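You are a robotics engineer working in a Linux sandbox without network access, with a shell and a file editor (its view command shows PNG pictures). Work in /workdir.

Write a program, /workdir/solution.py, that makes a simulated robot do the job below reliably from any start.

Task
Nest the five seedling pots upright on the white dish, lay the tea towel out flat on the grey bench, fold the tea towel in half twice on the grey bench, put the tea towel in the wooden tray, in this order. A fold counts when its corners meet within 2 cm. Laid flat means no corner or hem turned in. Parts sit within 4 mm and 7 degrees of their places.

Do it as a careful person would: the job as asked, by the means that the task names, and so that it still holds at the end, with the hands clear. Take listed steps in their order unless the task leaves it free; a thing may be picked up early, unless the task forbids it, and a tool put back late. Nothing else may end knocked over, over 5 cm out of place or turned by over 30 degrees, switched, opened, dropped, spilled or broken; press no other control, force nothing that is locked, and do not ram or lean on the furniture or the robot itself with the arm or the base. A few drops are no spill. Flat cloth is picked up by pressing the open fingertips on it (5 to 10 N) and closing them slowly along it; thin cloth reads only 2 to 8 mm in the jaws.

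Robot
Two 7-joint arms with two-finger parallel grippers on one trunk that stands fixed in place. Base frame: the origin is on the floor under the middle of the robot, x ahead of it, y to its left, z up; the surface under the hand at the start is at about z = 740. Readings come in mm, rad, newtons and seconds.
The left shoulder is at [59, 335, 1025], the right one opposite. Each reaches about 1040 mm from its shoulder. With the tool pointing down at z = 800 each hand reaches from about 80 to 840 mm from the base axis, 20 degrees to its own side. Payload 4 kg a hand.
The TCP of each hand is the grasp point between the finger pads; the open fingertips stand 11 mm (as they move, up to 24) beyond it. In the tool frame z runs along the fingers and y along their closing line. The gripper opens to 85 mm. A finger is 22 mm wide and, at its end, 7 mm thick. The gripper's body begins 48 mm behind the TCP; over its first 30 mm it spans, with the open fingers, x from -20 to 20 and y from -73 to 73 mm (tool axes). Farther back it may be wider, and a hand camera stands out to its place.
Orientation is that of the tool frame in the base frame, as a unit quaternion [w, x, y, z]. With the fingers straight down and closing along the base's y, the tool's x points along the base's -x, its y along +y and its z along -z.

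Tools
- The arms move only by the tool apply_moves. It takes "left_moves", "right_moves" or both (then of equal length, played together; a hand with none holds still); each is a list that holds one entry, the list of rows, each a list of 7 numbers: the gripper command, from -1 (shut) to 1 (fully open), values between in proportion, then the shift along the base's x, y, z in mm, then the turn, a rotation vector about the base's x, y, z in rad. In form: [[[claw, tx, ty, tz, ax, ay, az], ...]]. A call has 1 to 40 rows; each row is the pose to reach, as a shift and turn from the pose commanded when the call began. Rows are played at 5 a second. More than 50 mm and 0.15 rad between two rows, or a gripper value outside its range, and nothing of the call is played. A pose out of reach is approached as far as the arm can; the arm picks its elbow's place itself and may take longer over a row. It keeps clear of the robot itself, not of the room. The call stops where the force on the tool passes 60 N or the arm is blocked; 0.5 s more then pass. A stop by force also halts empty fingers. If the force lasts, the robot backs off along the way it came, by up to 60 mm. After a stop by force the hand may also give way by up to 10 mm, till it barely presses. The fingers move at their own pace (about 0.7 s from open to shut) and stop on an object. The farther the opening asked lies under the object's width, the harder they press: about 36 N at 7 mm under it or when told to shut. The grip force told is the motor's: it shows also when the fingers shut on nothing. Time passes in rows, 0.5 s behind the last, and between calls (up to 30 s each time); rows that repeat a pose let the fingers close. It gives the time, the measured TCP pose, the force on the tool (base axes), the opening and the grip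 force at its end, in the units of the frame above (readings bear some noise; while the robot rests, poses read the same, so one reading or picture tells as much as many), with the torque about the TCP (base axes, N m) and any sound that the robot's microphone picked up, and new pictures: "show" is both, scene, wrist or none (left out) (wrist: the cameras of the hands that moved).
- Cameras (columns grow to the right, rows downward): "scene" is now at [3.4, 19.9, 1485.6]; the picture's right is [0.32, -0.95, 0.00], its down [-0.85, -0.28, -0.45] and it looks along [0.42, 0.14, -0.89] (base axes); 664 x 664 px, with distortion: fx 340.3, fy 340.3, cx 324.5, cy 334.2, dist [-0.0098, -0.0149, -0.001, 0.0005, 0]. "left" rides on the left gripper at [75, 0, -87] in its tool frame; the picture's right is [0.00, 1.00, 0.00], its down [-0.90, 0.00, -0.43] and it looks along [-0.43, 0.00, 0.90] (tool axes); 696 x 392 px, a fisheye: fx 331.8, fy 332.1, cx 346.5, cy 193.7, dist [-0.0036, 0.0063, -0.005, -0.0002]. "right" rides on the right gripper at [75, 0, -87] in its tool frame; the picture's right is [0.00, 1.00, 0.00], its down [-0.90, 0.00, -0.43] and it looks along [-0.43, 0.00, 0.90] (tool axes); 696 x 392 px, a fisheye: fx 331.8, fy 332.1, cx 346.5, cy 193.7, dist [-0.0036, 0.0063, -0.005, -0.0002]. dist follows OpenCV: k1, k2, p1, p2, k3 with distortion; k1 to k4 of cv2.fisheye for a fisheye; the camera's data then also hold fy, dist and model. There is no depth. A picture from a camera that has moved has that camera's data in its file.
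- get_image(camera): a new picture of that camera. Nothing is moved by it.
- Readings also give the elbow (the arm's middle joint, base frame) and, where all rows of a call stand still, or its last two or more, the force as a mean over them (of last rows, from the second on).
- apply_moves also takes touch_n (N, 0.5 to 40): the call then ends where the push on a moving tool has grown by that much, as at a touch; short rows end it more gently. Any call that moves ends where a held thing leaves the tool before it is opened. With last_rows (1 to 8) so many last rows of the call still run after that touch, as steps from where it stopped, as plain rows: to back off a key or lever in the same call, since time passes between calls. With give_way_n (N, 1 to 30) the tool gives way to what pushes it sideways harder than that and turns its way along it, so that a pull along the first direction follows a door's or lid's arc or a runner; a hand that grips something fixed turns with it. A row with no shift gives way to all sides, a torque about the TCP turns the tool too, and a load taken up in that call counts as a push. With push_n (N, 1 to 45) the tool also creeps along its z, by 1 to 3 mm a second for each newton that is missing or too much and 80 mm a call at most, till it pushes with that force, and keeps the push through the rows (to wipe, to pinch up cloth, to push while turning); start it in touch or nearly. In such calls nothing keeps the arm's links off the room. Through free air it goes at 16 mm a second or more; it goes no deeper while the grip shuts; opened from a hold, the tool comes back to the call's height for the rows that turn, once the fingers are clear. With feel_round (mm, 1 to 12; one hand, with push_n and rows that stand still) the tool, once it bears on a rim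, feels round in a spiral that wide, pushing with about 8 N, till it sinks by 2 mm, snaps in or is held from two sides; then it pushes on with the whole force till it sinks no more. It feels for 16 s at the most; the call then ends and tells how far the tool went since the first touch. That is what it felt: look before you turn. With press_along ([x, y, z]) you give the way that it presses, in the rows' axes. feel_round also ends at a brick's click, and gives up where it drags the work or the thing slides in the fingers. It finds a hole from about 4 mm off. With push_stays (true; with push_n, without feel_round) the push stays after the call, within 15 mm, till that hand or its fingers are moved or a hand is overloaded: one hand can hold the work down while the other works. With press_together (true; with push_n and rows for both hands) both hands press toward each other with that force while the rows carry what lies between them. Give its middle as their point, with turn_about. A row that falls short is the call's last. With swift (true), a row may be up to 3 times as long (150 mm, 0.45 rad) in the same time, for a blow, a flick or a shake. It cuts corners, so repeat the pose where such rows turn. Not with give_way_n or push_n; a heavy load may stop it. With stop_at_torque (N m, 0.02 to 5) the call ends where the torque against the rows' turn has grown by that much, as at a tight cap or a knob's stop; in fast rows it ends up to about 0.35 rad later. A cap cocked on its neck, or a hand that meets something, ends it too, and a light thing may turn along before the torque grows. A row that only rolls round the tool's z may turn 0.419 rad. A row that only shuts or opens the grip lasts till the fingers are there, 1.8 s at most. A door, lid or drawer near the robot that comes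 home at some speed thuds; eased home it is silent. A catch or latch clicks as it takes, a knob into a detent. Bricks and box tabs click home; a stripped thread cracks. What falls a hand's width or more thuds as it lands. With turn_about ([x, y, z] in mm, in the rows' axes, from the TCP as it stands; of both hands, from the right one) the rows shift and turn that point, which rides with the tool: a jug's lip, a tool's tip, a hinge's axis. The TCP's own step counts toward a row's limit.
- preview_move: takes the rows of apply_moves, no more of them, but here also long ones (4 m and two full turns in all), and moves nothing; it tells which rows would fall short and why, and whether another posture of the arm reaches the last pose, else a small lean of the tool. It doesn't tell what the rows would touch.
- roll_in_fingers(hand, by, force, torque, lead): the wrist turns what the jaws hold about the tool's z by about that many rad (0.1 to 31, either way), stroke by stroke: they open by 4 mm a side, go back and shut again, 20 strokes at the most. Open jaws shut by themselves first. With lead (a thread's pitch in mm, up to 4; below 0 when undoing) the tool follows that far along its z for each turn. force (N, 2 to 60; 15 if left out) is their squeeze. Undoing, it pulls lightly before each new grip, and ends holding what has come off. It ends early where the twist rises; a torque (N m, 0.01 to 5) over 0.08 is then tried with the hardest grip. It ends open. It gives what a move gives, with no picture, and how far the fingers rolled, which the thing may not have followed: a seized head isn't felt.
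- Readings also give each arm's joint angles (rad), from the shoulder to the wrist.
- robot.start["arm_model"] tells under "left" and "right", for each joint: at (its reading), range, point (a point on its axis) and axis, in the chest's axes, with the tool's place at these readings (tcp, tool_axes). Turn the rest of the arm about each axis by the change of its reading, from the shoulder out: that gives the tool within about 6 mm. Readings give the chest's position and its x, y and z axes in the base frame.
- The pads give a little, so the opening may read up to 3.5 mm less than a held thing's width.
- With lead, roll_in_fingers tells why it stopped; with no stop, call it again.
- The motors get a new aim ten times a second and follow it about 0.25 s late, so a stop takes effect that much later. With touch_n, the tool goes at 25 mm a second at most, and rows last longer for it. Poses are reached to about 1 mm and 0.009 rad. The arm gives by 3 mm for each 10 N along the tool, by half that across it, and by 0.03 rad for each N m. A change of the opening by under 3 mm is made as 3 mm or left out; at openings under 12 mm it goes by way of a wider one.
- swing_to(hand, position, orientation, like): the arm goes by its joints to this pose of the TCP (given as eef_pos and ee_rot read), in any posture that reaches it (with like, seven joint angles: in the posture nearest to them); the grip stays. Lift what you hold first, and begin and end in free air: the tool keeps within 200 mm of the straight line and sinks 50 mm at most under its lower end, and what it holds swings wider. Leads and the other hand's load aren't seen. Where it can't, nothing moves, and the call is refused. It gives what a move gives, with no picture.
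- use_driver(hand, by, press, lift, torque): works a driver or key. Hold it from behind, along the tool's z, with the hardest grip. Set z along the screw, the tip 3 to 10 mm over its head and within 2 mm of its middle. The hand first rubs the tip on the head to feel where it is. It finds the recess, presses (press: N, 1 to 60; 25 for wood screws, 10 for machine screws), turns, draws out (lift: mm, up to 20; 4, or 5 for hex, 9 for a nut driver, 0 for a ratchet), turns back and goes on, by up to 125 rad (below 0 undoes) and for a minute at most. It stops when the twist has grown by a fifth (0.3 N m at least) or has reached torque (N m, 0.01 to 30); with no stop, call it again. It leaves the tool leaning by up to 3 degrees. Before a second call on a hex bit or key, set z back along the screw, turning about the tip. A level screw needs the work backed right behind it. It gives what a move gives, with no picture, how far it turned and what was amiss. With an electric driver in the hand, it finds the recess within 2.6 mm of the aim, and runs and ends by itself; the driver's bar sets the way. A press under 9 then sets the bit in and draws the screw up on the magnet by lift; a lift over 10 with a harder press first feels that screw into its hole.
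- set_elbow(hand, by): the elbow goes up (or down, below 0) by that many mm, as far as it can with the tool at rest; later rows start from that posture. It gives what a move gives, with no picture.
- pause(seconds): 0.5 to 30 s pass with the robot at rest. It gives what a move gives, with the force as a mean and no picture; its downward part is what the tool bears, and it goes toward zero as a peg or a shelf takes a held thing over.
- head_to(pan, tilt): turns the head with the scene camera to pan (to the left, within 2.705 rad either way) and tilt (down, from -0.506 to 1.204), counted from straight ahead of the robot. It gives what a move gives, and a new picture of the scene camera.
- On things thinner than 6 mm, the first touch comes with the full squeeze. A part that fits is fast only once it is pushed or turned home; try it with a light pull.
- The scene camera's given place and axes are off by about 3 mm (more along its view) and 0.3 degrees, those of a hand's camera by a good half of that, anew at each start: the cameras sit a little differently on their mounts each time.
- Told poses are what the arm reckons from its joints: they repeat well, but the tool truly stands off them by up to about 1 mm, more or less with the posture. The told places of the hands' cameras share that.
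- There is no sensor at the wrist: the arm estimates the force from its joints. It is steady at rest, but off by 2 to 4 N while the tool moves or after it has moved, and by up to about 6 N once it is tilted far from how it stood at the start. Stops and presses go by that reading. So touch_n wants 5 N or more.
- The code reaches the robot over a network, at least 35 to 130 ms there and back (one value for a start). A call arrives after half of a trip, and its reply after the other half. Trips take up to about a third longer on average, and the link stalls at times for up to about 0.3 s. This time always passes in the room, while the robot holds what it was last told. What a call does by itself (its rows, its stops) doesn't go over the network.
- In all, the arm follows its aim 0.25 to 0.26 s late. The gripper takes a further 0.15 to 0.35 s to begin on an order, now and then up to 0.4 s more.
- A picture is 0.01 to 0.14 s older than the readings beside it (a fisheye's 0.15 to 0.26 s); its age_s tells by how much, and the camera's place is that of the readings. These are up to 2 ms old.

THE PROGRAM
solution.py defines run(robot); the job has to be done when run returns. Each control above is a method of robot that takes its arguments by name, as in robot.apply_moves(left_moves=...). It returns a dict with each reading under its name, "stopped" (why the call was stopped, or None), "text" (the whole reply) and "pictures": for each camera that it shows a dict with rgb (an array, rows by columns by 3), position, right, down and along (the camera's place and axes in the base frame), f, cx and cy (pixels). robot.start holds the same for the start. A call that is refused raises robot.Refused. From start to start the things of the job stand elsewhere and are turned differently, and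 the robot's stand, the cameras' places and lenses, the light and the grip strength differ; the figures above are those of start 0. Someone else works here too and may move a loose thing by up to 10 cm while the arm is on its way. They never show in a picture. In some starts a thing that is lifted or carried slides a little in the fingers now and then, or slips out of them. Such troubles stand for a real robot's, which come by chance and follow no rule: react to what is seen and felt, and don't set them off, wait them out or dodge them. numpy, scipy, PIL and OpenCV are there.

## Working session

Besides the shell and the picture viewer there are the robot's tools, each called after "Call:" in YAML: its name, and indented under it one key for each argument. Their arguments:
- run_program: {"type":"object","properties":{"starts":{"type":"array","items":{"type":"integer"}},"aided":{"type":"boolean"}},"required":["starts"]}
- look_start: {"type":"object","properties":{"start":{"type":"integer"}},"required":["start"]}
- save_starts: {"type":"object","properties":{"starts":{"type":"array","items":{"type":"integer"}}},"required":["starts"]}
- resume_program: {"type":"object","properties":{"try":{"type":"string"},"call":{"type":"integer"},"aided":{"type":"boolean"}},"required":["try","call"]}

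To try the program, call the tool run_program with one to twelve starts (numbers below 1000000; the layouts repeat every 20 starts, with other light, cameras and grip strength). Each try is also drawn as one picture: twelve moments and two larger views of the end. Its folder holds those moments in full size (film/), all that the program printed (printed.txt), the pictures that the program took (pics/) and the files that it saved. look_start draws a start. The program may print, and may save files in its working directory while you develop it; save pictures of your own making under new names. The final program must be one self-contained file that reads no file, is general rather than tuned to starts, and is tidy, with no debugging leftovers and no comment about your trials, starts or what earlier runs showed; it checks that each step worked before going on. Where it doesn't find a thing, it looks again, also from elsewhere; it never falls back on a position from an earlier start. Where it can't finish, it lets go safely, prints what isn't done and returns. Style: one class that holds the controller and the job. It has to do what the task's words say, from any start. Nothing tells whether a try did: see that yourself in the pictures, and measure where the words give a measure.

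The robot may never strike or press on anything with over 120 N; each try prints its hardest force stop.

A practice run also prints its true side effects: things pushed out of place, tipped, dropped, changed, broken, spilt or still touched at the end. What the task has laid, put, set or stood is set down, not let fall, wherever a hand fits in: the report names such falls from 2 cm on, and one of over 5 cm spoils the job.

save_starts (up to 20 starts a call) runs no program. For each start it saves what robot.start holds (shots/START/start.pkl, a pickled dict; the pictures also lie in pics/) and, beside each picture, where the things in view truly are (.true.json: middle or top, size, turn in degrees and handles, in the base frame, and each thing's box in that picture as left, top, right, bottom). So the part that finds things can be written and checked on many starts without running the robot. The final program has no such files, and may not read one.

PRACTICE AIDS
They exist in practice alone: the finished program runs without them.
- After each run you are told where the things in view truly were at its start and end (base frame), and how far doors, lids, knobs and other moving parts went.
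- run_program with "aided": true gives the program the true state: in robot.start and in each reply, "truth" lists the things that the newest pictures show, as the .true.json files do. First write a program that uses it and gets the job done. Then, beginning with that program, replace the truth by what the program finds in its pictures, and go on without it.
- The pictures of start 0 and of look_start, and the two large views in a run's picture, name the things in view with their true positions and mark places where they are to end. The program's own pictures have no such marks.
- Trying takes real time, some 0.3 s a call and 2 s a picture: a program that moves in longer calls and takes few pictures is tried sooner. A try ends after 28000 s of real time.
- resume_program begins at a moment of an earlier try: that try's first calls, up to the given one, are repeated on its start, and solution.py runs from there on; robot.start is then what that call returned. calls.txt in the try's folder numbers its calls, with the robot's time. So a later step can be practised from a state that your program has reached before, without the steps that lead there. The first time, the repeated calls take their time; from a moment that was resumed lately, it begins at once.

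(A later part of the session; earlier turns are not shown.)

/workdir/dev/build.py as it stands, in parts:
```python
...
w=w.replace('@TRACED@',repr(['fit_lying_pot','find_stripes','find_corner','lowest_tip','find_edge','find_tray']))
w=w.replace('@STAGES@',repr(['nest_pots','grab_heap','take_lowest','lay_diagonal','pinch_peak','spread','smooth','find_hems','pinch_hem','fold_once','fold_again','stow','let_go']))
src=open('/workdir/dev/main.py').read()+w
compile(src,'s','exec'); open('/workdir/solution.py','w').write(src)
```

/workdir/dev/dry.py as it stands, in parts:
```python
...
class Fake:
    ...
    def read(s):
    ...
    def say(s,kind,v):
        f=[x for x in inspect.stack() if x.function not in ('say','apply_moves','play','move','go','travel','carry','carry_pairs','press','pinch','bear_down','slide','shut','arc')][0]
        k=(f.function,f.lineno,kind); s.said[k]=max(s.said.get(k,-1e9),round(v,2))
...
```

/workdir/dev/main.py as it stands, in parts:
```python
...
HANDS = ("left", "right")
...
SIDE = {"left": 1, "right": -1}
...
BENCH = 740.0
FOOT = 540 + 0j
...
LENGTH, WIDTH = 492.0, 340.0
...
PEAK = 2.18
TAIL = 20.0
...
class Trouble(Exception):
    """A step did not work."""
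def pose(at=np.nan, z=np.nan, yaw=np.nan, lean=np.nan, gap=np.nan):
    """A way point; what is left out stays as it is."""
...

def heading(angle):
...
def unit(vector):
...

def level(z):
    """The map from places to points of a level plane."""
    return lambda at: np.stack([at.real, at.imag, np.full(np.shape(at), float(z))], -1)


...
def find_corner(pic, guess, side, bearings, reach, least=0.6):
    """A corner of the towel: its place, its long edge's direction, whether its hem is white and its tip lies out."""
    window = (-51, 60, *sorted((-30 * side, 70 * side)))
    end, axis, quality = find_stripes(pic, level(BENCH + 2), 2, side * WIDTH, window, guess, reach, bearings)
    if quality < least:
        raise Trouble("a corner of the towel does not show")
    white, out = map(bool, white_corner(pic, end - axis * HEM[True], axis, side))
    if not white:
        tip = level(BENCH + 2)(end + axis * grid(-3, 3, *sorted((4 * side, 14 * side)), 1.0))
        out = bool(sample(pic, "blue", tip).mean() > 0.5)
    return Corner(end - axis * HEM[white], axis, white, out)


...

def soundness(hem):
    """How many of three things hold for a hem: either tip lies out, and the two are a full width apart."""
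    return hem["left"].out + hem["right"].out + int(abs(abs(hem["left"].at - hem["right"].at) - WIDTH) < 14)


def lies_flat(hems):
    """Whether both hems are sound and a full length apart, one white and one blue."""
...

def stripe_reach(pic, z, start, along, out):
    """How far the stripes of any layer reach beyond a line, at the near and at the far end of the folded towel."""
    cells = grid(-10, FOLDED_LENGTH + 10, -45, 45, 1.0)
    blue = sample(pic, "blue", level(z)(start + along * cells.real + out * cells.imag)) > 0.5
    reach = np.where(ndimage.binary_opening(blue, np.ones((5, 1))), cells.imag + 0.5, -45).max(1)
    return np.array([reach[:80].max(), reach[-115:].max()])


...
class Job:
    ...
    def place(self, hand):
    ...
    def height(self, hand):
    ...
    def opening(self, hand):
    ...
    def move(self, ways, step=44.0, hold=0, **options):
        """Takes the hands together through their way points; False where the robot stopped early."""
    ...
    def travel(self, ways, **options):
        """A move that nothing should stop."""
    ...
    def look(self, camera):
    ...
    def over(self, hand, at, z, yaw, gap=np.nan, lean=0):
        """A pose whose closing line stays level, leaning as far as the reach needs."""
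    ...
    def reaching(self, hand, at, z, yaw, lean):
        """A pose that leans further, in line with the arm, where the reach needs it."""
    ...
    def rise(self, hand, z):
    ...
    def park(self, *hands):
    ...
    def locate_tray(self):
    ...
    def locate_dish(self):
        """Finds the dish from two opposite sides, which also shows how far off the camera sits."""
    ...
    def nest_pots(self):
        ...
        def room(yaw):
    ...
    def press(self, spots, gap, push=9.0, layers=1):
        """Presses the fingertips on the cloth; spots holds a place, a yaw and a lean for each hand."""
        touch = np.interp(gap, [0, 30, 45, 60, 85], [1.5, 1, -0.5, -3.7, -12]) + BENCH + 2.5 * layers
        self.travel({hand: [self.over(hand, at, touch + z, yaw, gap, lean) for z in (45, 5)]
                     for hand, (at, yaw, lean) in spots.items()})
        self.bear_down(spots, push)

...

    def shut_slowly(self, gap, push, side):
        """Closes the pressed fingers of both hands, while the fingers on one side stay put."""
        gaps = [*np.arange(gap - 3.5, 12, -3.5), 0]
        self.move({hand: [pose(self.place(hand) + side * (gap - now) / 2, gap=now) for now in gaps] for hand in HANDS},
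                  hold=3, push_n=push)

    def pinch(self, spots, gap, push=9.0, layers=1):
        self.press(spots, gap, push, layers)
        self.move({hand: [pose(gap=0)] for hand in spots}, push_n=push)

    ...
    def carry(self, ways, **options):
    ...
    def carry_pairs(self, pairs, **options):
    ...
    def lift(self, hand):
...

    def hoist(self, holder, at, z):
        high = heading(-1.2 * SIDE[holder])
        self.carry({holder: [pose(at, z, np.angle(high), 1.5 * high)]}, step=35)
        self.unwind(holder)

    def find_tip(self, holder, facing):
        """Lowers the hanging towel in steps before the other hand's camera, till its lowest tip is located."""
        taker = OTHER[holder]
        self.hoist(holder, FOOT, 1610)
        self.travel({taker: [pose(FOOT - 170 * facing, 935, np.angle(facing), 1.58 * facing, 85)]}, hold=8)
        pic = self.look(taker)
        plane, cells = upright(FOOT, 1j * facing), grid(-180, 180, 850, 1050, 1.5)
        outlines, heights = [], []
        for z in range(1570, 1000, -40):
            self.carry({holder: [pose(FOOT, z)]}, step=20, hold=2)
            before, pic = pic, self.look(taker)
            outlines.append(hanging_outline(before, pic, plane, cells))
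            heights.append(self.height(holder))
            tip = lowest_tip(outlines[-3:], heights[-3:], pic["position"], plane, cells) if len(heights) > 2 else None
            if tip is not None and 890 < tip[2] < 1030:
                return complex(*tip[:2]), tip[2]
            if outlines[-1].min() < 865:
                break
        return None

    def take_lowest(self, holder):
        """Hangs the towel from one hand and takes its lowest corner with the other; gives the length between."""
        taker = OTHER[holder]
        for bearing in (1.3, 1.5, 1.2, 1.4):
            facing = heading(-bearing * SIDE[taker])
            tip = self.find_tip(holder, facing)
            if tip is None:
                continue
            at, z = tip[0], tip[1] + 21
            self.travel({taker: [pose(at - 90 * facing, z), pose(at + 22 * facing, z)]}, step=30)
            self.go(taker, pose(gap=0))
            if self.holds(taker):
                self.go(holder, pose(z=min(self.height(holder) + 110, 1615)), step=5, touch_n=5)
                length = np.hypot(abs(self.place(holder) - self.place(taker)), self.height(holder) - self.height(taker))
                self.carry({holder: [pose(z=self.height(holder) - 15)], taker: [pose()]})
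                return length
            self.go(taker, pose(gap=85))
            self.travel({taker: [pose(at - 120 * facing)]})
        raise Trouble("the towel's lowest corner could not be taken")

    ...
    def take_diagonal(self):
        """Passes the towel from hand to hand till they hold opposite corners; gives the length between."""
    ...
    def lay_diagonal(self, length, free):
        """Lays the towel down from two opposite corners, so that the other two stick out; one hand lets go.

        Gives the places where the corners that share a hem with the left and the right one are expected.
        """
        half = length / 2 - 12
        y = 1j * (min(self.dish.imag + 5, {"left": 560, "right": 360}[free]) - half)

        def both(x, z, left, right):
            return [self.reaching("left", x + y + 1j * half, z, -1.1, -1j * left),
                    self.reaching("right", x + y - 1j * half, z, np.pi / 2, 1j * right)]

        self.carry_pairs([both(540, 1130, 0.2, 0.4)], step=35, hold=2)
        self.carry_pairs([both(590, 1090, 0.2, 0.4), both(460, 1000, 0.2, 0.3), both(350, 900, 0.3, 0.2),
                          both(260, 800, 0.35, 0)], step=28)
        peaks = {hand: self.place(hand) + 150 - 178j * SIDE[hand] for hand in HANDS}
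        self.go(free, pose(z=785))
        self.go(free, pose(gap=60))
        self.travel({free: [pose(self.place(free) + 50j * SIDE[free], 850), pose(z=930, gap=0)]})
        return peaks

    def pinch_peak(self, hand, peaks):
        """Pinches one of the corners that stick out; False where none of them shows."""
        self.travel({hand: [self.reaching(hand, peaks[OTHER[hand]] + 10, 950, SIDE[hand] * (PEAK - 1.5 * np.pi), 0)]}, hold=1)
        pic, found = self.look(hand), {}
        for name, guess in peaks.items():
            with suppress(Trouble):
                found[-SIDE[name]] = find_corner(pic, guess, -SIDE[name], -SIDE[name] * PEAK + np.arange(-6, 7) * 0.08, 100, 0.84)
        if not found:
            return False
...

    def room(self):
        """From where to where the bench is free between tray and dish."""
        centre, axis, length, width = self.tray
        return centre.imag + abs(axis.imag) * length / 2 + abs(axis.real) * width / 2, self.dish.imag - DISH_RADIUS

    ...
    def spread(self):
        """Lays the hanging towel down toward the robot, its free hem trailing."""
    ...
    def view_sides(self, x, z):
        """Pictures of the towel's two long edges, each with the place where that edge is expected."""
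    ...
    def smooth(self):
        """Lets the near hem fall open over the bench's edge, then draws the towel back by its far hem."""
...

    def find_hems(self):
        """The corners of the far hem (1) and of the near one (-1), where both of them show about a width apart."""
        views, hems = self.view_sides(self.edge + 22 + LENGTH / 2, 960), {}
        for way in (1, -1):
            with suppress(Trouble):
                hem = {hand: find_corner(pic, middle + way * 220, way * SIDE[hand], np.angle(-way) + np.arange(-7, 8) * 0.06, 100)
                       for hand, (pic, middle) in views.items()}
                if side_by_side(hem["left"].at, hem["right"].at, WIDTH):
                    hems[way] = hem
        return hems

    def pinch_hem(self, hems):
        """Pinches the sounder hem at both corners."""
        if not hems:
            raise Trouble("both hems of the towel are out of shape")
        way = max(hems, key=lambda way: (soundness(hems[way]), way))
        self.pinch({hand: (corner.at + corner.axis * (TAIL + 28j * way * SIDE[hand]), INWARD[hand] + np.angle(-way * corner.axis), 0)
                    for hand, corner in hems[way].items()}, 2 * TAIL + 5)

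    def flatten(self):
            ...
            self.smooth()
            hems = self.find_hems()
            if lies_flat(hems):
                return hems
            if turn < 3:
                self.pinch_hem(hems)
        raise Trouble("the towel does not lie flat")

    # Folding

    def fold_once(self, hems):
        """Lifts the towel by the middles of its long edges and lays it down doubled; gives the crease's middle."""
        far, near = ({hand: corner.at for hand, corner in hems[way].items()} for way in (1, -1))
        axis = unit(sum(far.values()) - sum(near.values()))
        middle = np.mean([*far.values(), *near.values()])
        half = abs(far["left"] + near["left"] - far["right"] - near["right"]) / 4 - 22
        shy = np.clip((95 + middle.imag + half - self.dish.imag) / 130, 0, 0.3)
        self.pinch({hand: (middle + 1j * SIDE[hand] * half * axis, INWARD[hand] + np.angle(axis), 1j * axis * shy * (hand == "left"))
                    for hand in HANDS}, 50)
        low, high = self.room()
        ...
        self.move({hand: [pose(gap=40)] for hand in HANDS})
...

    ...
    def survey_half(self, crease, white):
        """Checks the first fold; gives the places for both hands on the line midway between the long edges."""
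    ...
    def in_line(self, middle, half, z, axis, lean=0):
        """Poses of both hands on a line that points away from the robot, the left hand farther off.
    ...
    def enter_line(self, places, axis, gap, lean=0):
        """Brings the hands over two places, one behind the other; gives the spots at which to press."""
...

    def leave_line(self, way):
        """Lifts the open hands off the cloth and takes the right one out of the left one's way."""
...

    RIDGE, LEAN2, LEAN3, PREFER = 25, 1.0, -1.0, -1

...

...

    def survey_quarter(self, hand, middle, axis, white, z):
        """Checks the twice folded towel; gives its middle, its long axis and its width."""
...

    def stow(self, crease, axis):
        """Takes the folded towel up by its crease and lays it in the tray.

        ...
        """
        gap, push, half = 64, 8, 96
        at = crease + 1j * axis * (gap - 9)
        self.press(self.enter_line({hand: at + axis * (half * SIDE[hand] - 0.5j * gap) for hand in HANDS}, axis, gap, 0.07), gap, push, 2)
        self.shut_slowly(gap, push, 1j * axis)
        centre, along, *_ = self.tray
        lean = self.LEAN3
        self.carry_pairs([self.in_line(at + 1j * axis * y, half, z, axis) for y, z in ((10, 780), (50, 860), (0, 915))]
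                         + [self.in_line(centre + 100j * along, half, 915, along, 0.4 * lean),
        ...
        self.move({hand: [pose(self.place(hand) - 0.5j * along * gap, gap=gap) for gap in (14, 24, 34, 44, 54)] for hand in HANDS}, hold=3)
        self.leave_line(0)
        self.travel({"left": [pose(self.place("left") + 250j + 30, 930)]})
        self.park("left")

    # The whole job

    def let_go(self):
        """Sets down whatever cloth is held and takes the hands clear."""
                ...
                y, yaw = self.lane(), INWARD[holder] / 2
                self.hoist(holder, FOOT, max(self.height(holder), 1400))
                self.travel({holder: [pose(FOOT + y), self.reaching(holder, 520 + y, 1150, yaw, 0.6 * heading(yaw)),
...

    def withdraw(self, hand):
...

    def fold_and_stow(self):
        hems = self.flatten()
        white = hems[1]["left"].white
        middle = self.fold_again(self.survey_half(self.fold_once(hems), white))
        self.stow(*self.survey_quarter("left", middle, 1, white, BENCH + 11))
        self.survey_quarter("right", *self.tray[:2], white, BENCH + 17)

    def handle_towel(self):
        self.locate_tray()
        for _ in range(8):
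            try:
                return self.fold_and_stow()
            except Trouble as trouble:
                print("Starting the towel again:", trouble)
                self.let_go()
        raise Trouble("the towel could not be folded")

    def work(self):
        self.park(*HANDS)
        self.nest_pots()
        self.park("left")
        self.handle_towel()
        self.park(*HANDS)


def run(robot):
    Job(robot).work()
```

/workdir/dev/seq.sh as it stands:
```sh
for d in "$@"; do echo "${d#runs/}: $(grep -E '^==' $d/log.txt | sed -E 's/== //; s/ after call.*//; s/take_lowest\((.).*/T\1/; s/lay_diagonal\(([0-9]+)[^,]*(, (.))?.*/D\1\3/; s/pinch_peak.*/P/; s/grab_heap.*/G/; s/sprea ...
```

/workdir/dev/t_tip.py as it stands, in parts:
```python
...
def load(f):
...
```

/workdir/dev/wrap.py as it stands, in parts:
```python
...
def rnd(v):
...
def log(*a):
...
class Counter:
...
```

```bash
cd /workdir; cp dev/main.py dev/main_v8.py; python - <<'E'
import re
s=open('dev/main.py').read()
def sub(a,b):
    global s
    assert s.count(a)==1,(s.count(a),a)
    s=s.replace(a,b)
def between(a,b,new):
    global s
    i=s.index(a); j=s.index(b,i)
    s=s[:i]+new+s[j:]
sub("*sorted((4 * side, 14 * side)), 1.0))","*sorted((2 * side, 11 * side)), 1.0))")
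between("def soundness(hem):","def stripe_reach",'''def lies_flat(far, near):
    """Whether all four tips lie out, as far apart as the towel is wide and long, with one white hem and one blue."""
    return (all(corner.out for hem in (far, near) for corner in hem.values())
            and all(abs(abs(hem["left"].at - hem["right"].at) - WIDTH) < 14 for hem in (far, near))
            and all(abs(abs(far[hand].at - near[hand].at) - LENGTH) < 12 for hand in HANDS)
            and far["left"].white == far["right"].white != near["left"].white == near["right"].white)


''')
between("    def shut_slowly(","    def pinch(self",'''    def stroke(self, gaps, push, side):
        """Takes the pressed fingers of both hands through some openings, while the fingers on one side stay put."""
        self.move({hand: [pose(self.place(hand) + side * (self.gap[hand] - gap) / 2,
                               self.height(hand) + max(min(touch_height(gap) - touch_height(self.gap[hand]), 4), -12), gap=gap)
                          for gap in gaps] for hand in HANDS}, hold=3, push_n=push)

''')
sub('''        touch = np.interp(gap, [0, 30, 45, 60, 85], [1.5, 1, -0.5, -3.7, -12]) + BENCH + 2.5 * layers
''','''        touch = touch_height(gap) + BENCH + 2.5 * layers
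''')
sub('''def level(z):''','''def touch_height(gap):
    """How far over a surface a pose stands when its fingertips touch; they draw back as they open."""
    return np.interp(gap, [0, 30, 45, 60, 85], [1.5, 1, -0.5, -3.7, -12])


def level(z):''')
sub('''    def hoist(self, holder, at, z):
        high = heading(-1.2 * SIDE[holder])
        self.carry({holder: [pose(at, z, np.angle(high), 1.5 * high)]}, step=35)
''','''    def hoist(self, holder, z, bearing=1.2):
        yaw = -bearing * SIDE[holder]
        self.carry({holder: [pose(FOOT, z, yaw, 1.5 * heading(yaw))]}, step=35)
''')
sub("        self.hoist(holder, FOOT, 1610)\n","")
sub("self.hoist(holder, FOOT, max(self.height(holder), 1400))","self.hoist(holder, max(self.height(holder), 1400))")
sub('''        for bearing in (1.3, 1.5, 1.2, 1.4):
            facing = heading(-bearing * SIDE[taker])
''','''        for above, below in ((1.2, 1.3), (0.4, 1.5), (0.8, 1.2), (0.1, 1.4)):
            self.hoist(holder, 1610, above)
            facing = heading(-below * SIDE[taker])
''')
sub('''        Gives the places where the corners that share a hem with the left and the right one are expected.''','''        Gives the place where the corner that shares a hem with the left one is expected.''')
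sub('{"left": 560, "right": 360}','{"left": 470, "right": 360}')
sub('''        peaks = {hand: self.place(hand) + 150 - 178j * SIDE[hand] for hand in HANDS}
''','''        peak = self.place("left") + 150 - 178j
''')
between("        return peaks\n","    def room(self):",'''        return peak

    def take_peak(self, hand, length):
        """Exchanges a hand's grip on the hanging towel for a neat one, on a corner that sticks out."""
        peak = self.lay_diagonal(length, hand)
        self.travel({hand: [self.reaching(hand, peak + 10, 950, 1.5 * np.pi - PEAK, 0)]}, hold=1)
        corner, axis, *_ = find_corner(self.look(hand), peak, -1, -PEAK + np.arange(-6, 7) * 0.08, 100, 0.84)
        self.pinch({hand: (corner + axis * (TAIL - 26j), np.angle(-axis) + np.pi / 2, 0)}, 2 * TAIL + 5)

''')
between("    def find_hems(self):","    # Folding",'''    def find_hems(self):
        """The corners of the far hem and of the near one."""
        views = self.view_sides(self.edge + 22 + LENGTH / 2, 960)
        return [{hand: find_corner(pic, middle + way * 220, way * SIDE[hand], np.angle(-way) + np.arange(-7, 8) * 0.06, 100)
                 for hand, (pic, middle) in views.items()} for way in (1, -1)]

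    def flatten(self):
        self.take_peak("left", self.take_diagonal())
        self.withdraw("right")
        self.lift("left")
        self.take_peak("right", self.take_lowest("left"))
        self.spread()
        self.smooth()
        hems = self.find_hems()
        if not lies_flat(*hems):
            raise Trouble("the towel does not lie flat")
        return hems

''')
sub('''for hand, corner in hems[way].items()} for way in (1, -1))''','''for hand, corner in hem.items()} for hem in hems)''')
sub('white = hems[1]["left"].white','white = hems[0]["left"].white')
between("    RIDGE, LEAN2","    def survey_quarter",'''    GAP2, PUSH2, SCOOP, PUSH3 = 70, 9, 13, 14

    def fold_again(self, places):
        """Lifts the doubled towel by its middle line and lays it down to the right; gives its middle."""
        middle, span = (places["left"] + places["right"]) / 2, places["left"] - places["right"]
        axis, half = unit(span), abs(span) / 2
        self.pinch(self.enter_line(places, axis, self.GAP2), self.GAP2, self.PUSH2, 2)
        self.carry_pairs([self.in_line(middle, half, 790, axis), self.in_line(middle + 10j, half, 860, axis, 0.45),
                          self.in_line(middle + 40j, half, 915, 1, 0.8)], step=20, hold=2)
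        self.carry_pairs([self.in_line(middle + 145j, half, 902, 1, 1.0)], step=20, hold=3)
        way = [(120, 880, 1.0), (55, 865, 1.0), (0, 842, 0.85), (-65, 775, 0.55), (-85, 757, 0.5)]
        self.carry_pairs([self.in_line(middle + 1j * y, half, z, 1, lean) for y, z, lean in way], step=16)
        self.move({hand: [pose(gap=30)] for hand in HANDS})
        self.travel({hand: [pose(self.place(hand) - 45j)] for hand in HANDS}, step=12)
        self.leave_line(-15j)
        return middle - 35j

''')
sub("gap, push, half = 64, 8, 96","gap, push, half = 64, self.PUSH3, 96")
sub("self.shut_slowly(gap, push, 1j * axis)","self.stroke([*np.arange(gap - self.SCOOP, 8, -self.SCOOP), 0], push, 1j * axis)")
sub("        lean = self.LEAN3\n","        lean = -1.0\n")
sub('''        self.leave_line(0)
        self.travel({"left": [pose(self.place("left") + 250j + 30, 930)]})
        self.park("left")
''','''        self.travel({hand: [pose(z=800)] for hand in HANDS}, step=25)
        self.tighten(centre - 86j * along, along)

    def tighten(self, crease, axis):
        """Holds the crease down with one finger of each hand, and strokes the slack out with the other."""
        self.press({hand: (crease + axis * (96 * SIDE[hand] + 40j), np.angle(axis), -0.1 * SIDE[hand] * axis) for hand in HANDS}, 50, 8, 6)
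        self.stroke(np.arange(54, 86, 4), 8, -1j * axis)
        self.leave_line(0)
        self.travel({"left": [pose(self.place("left") + 250j + 30, 930)]})
        self.park("left")
''')
between("    def fold_and_stow(self):","def run(robot)",'''    def fold_and_stow(self):
        self.locate_tray()
        hems = self.flatten()
        white = hems[0]["left"].white
        middle = self.fold_again(self.survey_half(self.fold_once(hems), white))
        folded = self.survey_quarter("left", middle, 1, white, BENCH + 11)
        self.park("right")
        self.locate_tray()
        self.stow(*folded)
        self.survey_quarter("right", *self.tray[:2], white, BENCH + 17)

    def handle_towel(self):
        for _ in range(20):
            try:
                return self.fold_and_stow()
            except Trouble as trouble:
                print("Starting the towel again:", trouble)
                self.let_go()
        raise Trouble("the towel could not be folded")

    def work(self):
        self.park(*HANDS)
        self.nest_pots()
        self.park("left")
        self.handle_towel()
        self.park(*HANDS)


''')
open('dev/main.py','w').write(s)
E
sed -n 60,120p dev/dry.py; grep -n "side_by_side" dev/main.py
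python - <<'E'
import glob,pickle,numpy as np,collections
out=collections.Counter()
for run in sorted(glob.glob('/workdir/runs/0*')):
    P=collections.defaultdict(list)
    for f in sorted(glob.glob(run+'/s*_scene.pkl')):
        for t in pickle.load(open(f,'rb'))['truth']:
            if 'centre' in t and t['name'] not in('tea towel','seedling pot'): P[t['name']].append(complex(*t['centre'][:2]))
    for k,v in P.items():
        d=abs(np.array(v)-v[0]).max(); out[k,d>8]+=1
        if d>8 and 'tray' in k: print(run,k,d)
print(out)
E
```

```text
    def fs(pic,plane,count,width,window,guess,reach,angles):
        ax=heading(np.mean(angles)); return guess-ax*complex(window[0]+window[1],window[2]+window[3])/2,ax,1
    main.find_stripes=fs; main.hanging_outline=lambda *a:np.array([900.]); main.lowest_tip=lambda *a:np.array([540+DX,DY,950.])
    def fc(pic,guess,side,bearings,reach,least=0):
        ax=heading(np.mean(bearings)); return Corner(guess-ax*(26+35j*side),ax,bool(ax.real>0),True)
    main.stripe_reach=lambda *a:np.array([1.,1.]); main.find_corner=fc; main.find_edge=lambda *a:181.
    tr=[t for t in T if t['name']=='wooden tray'][0]; ax=heading(np.radians(tr['yaw'])); ax=ax if abs(ax.real)>.7 else 1j*ax
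    main.find_tray=lambda p:(complex(*tr['centre'][:2]),ax*np.sign(ax.real),315,235)
    R=Fake(S)
    ns=dict(vars(main),log=lambda *a:0,rnd=str,traceback=__import__('traceback'))
    exec('class X(Job):\n    pass\n'+(open('dev/'+EXTRA).read() if EXTRA else ''),ns)
    class D(ns['X']):
        layout=n; own=np.array([[500,40,741],[500,45,741],[500,380,741],[500,385,741.]]); truth=[dict(name='tea towel',corners=[[280,50,741],[520,50,741],[280,230,741],[520,230,741]])]
        LEAN2=1.1
        def let_go(s):
            import traceback; traceback.print_exc(); raise SystemExit
        def find_hems(s):
            o=Job.find_hems(s); s.k=getattr(s,'k',0)+1
            if s.k==1: o[1]['left']=o[1]['left']._replace(out=False)
            return o
        def survey_half(s,m,w):
            y=m.imag; s.own=np.array([[620,y-172,741],[615,y-177,741],[615,y+167,741],[620,y+172,741.]])
            return ns['X'].survey_half(s,m,w)
        def take_lowest(s,h): Job.take_lowest(s,h); return 570
        def has_pot(s): return True
        def locate_stack(s,pic): pass
        def flatten(s): R.stack=np.array([dish.real,dish.imag,850]); return Job.flatten(s)
    D(R).work()
    print(n,'time',round(R.t)); 
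    for k,v in R.said.items(): print('   ',k,v)
EXTRA=sys.argv[1] if not sys.argv[1].isdigit() else ''
for n in sys.argv[1+bool(EXTRA):]: go(int(n))
312:def side_by_side(left, right, distance):
862:        if len(starts) < 2 or not side_by_side(starts["left"], starts["right"], WIDTH - 124):
Counter({('white dish', np.False_): 115, ('wooden tray', np.False_): 103, ('yellow t-shirt', np.False_): 69, ('white dish', np.True_): 3})
```

```bash
cd /workdir; python - <<'E'
s=open('dev/main.py').read()
a='''        self.move({hand: [pose(self.place(hand) + side * (self.gap[hand] - gap) / 2,
                               self.height(hand) + max(min(touch_height(gap) - touch_height(self.gap[hand]), 4), -12), gap=gap)
                          for gap in gaps] for hand in HANDS}, hold=3, push_n=push)
'''
b='''        first = self.gap["left"]
        steps = [(side * (first - gap) / 2, min(touch_height(gap) - touch_height(first), 0), gap) for gap in gaps]
        self.move({hand: [pose(self.place(hand) + shift, self.height(hand) + sink, gap=gap) for shift, sink, gap in steps]
                   for hand in HANDS}, hold=3, push_n=push)
'''
assert a in s; open('dev/main.py','w').write(s.replace(a,b))
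d=open('dev/dry.py').read()
i=d.index("        def find_hems(s):"); j=d.index("        def survey_half(s")
d=d[:i]+d[j:]
d=d.replace("        LEAN2=1.1\n","        DRY=True\n").replace("'shut','arc'","'shut','arc','stroke'")
open('dev/dry.py','w').write(d)
E
cat > dev/x10.py <<'E'
    ORDER = [0, 2, 3, 4, 9, 10, 12, 13, 14, 17, 1, 8, 5, 11, 15, 19, 6, 7, 16, 18]
    index = property(lambda s: s.ORDER.index(s.layout) + s.folds)
    GAP2 = property(lambda s: (68, 80)[s.index % 2])
    SCOOP = property(lambda s: (11, 19)[s.index // 2 % 2])
    folds = 0
    watch = DRY = False
    LAST = 600

    def c(self):
        return self.own[:, 0] + 1j * self.own[:, 1]

    def nest_pots(self):
        self.locate_dish()

    def check(self, good, complaint):
        f = __import__("sys")._getframe(1).f_locals
        log("CHECK", good, complaint, *[f"{k} {rnd(list(f[k].values()) if isinstance(f[k], dict) else f[k])}" for k in ("quality", "end", "first", "reach", "left", "right") if k in f])

    def carry_pairs(self, pairs, **options):
        Job.carry_pairs(self, pairs, **options)
        if self.watch:
            self.look("scene")
            if len(getattr(self, "order", ())):
                log("HANG", self.own[self.order].astype(int).tolist())

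    def let_go(self):
        log("== let_go", traceback.format_exc().splitlines()[-1])
        self.watch, self.order = False, []
        Job.let_go(self)
        if self.now["time_s"] > self.LAST:
            raise RuntimeError("enough")

    def fold_and_stow(self):
        Job.fold_and_stow(self)
        if not self.DRY:
            raise Trouble("done")

    def fold_once(self, hems):
        log("== fold_once")
        self.watch = True
        self.folds += 1
        return Job.fold_once(self, hems)

    def survey_half(self, crease, white):
        log("== survey_half")
        places = Job.survey_half(self, crease, white)
        c = self.c()
        top, bottom = (sorted(c[k], key=lambda p: p.imag) for k in (([1, 2], [0, 3]) if white else ([0, 3], [1, 2])))
        log("RES1 white", white, rnd(np.array(top) - bottom), "top", rnd(top), "pinch off", rnd(places["left"].imag - c.imag.mean()))
        self.order = [int(np.flatnonzero(c == p)[0]) for p in (top[1], bottom[1], bottom[0], top[0])]
        if abs(np.array(top) - bottom).max() > 40:
            raise Trouble("bad first fold")
        return places

    def pinch(self, spots, gap, push=9.0, layers=1):
        if layers == 1:
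            return Job.pinch(self, spots, gap, push, layers)
        before = self.c()[self.order]
        Job.pinch(self, spots, gap, push, layers)
        self.look("left")
        log("SHUT2", gap, self.opening("left"), self.opening("right"), "moved", rnd(self.c()[self.order] - before))

    def stroke(self, gaps, push, side):
        self.look("left")
        before = self.c()[self.order]
        Job.stroke(self, gaps, push, side)
        self.look("left")
        axis = self.tray[1] if gaps[-1] else 1
        log("SHUT3" if gaps[-1] == 0 else "OPEN", self.SCOOP, self.opening("left"), self.opening("right"), "before", rnd((before - before[0]) / axis), "moved", rnd((self.c()[self.order] - before) / axis))

    def survey_quarter(self, hand, middle, axis, white, z):
        log("== survey_quarter", hand)
        with suppress(Trouble):
            self.travel({hand: [self.rise(hand, 900), self.over(hand, middle + 170 * axis, 900, np.angle(axis), 85, -0.4 * axis), self.over(hand, middle + 170 * axis, 810, np.angle(axis), 85, -0.4 * axis)]}, hold=1)
            self.look(hand)
        out = Job.survey_quarter(self, hand, middle, axis, white, z)
        c = self.c()[self.order]
        log("RES2" if hand == "left" else "RES3", self.GAP2, self.SCOOP, "spread", rnd(abs(c[:, None] - c).max()), rnd((c - c[0]) / axis), "z", self.own[self.order, 2],
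            "corner", rnd((c[0] - middle) / axis), "crease", rnd((out[0] - middle) / axis), rnd(out[1] / axis))
        if abs(c[:, None] - c).max() > 50 and not self.DRY:
            raise Trouble("bad second fold")
        return out
E
sed -i "s/'pinch_peak','spread'/'take_peak','spread'/; s/'pinch_hem',//" dev/build.py; sed -i 's/s\/pinch_peak.\*\/P\//s\/take_peak.*\/\//' dev/seq.sh; python dev/dry.py x10.py 8 19 0 2>&1 | tail -90
```

```text
8 time 296
    ('fold_again', 958, 'clash upper/fore') -6.31
    ('fold_again', 959, 'clash upper/fore') -7.49
    ('stow', 998, 'clash upper/fore') -2.88
    ('stow', 998, 'clash upper/wrist') -6.74
19 time 297
    ('stow', 1002, 'clash back/camera') -9.77
    ('stow', 1003, 'clash back/camera') -7.78
    ('stow', 1004, 'clash back/camera') -9.9
    ('tighten', 1009, 'clash back/camera') 28.03
    ('tighten', 1009, 'clash fore/fore') 30.84
    ('tighten', 1010, 'clash back/camera') 28.03
    ('leave_line', 949, 'clash back/camera') 28.12
    ('leave_line', 950, 'clash back/camera') 20.62
    ('leave_line', 950, 'clash fore/wrist') 2.75
0 time 296
    ('tighten', 1009, 'clash back/camera') 3.76
    ('tighten', 1010, 'clash back/camera') -3.16
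    ('leave_line', 949, 'clash back/camera') -3.11
    ('leave_line', 950, 'clash back/camera') -13.09
```

```bash
cd /workdir; python - <<'E'
s=open('dev/main.py').read()
def between(a,b,new):
    global s
    i=s.index(a); j=s.index(b,i)
    s=s[:i]+new+s[j:]
between("    def stroke(","    def pinch(self",'''    def stroke(self, hands, gaps, push, side):
        """Takes the pressed fingers through some openings, while the fingers on one side stay put."""
        first = self.gap[hands[0]]
        steps = [(side * (first - gap) / 2, min(touch_height(gap) - touch_height(first), 0), gap) for gap in gaps]
        self.move({hand: [pose(self.place(hand) + shift, self.height(hand) + sink, gap=gap) for shift, sink, gap in steps]
                   for hand in hands}, hold=3, push_n=push)

''')
s=s.replace("self.stroke([*np.arange(gap","self.stroke(HANDS, [*np.arange(gap")
between('''        self.travel({hand: [pose(z=800)] for hand in HANDS}, step=25)
        self.tighten''',"    # The whole job",'''        self.leave_line(0)
        self.travel({"left": [pose(self.place("left") + 250j + 30, 930)]})
        self.park("left")
        self.tighten(centre - 86j * along, along)

    def tighten(self, crease, axis):
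        """Holds the crease down with one finger, and strokes the slack out of the top layer with the other."""
        for at in (90, -70):
            self.press({"right": (crease + axis * (at + 40j), np.angle(axis), 0)}, 50, 8, 6)
            self.stroke(["right"], np.arange(54, 86, 4), 8, -1j * axis)
            self.travel({"right": [pose(z=800)]}, step=25)

''')
open('dev/main.py','w').write(s)
x=open('dev/x10.py').read()
x=x.replace('''    def stroke(self, gaps, push, side):
        self.look("left")''','''    def stroke(self, hands, gaps, push, side):
        self.look(hands[0])''').replace('''        Job.stroke(self, gaps, push, side)
        self.look("left")''','''        Job.stroke(self, hands, gaps, push, side)
        self.look(hands[0])''')
open('dev/x10.py','w').write(x)
E
python dev/dry.py x10.py 8 19 0 2 3 4 2>&1 | tail -50; python dev/build.py x10.py
```

```text
8 time 303
    ('fold_again', 958, 'clash upper/fore') -6.31
    ('fold_again', 959, 'clash upper/fore') -7.49
    ('stow', 998, 'clash upper/fore') -2.88
    ('stow', 998, 'clash upper/wrist') -6.74
19 time 304
    ('stow', 1002, 'clash back/camera') -9.77
    ('stow', 1003, 'clash back/camera') -7.78
    ('leave_line', 949, 'clash back/camera') -9.68
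0 time 303
2 time 303
3 time 303
4 time 304
    ('stow', 1002, 'clash back/camera') -12.0
    ('stow', 1003, 'clash back/camera') -11.9
    ('leave_line', 949, 'clash back/camera') -11.87
```

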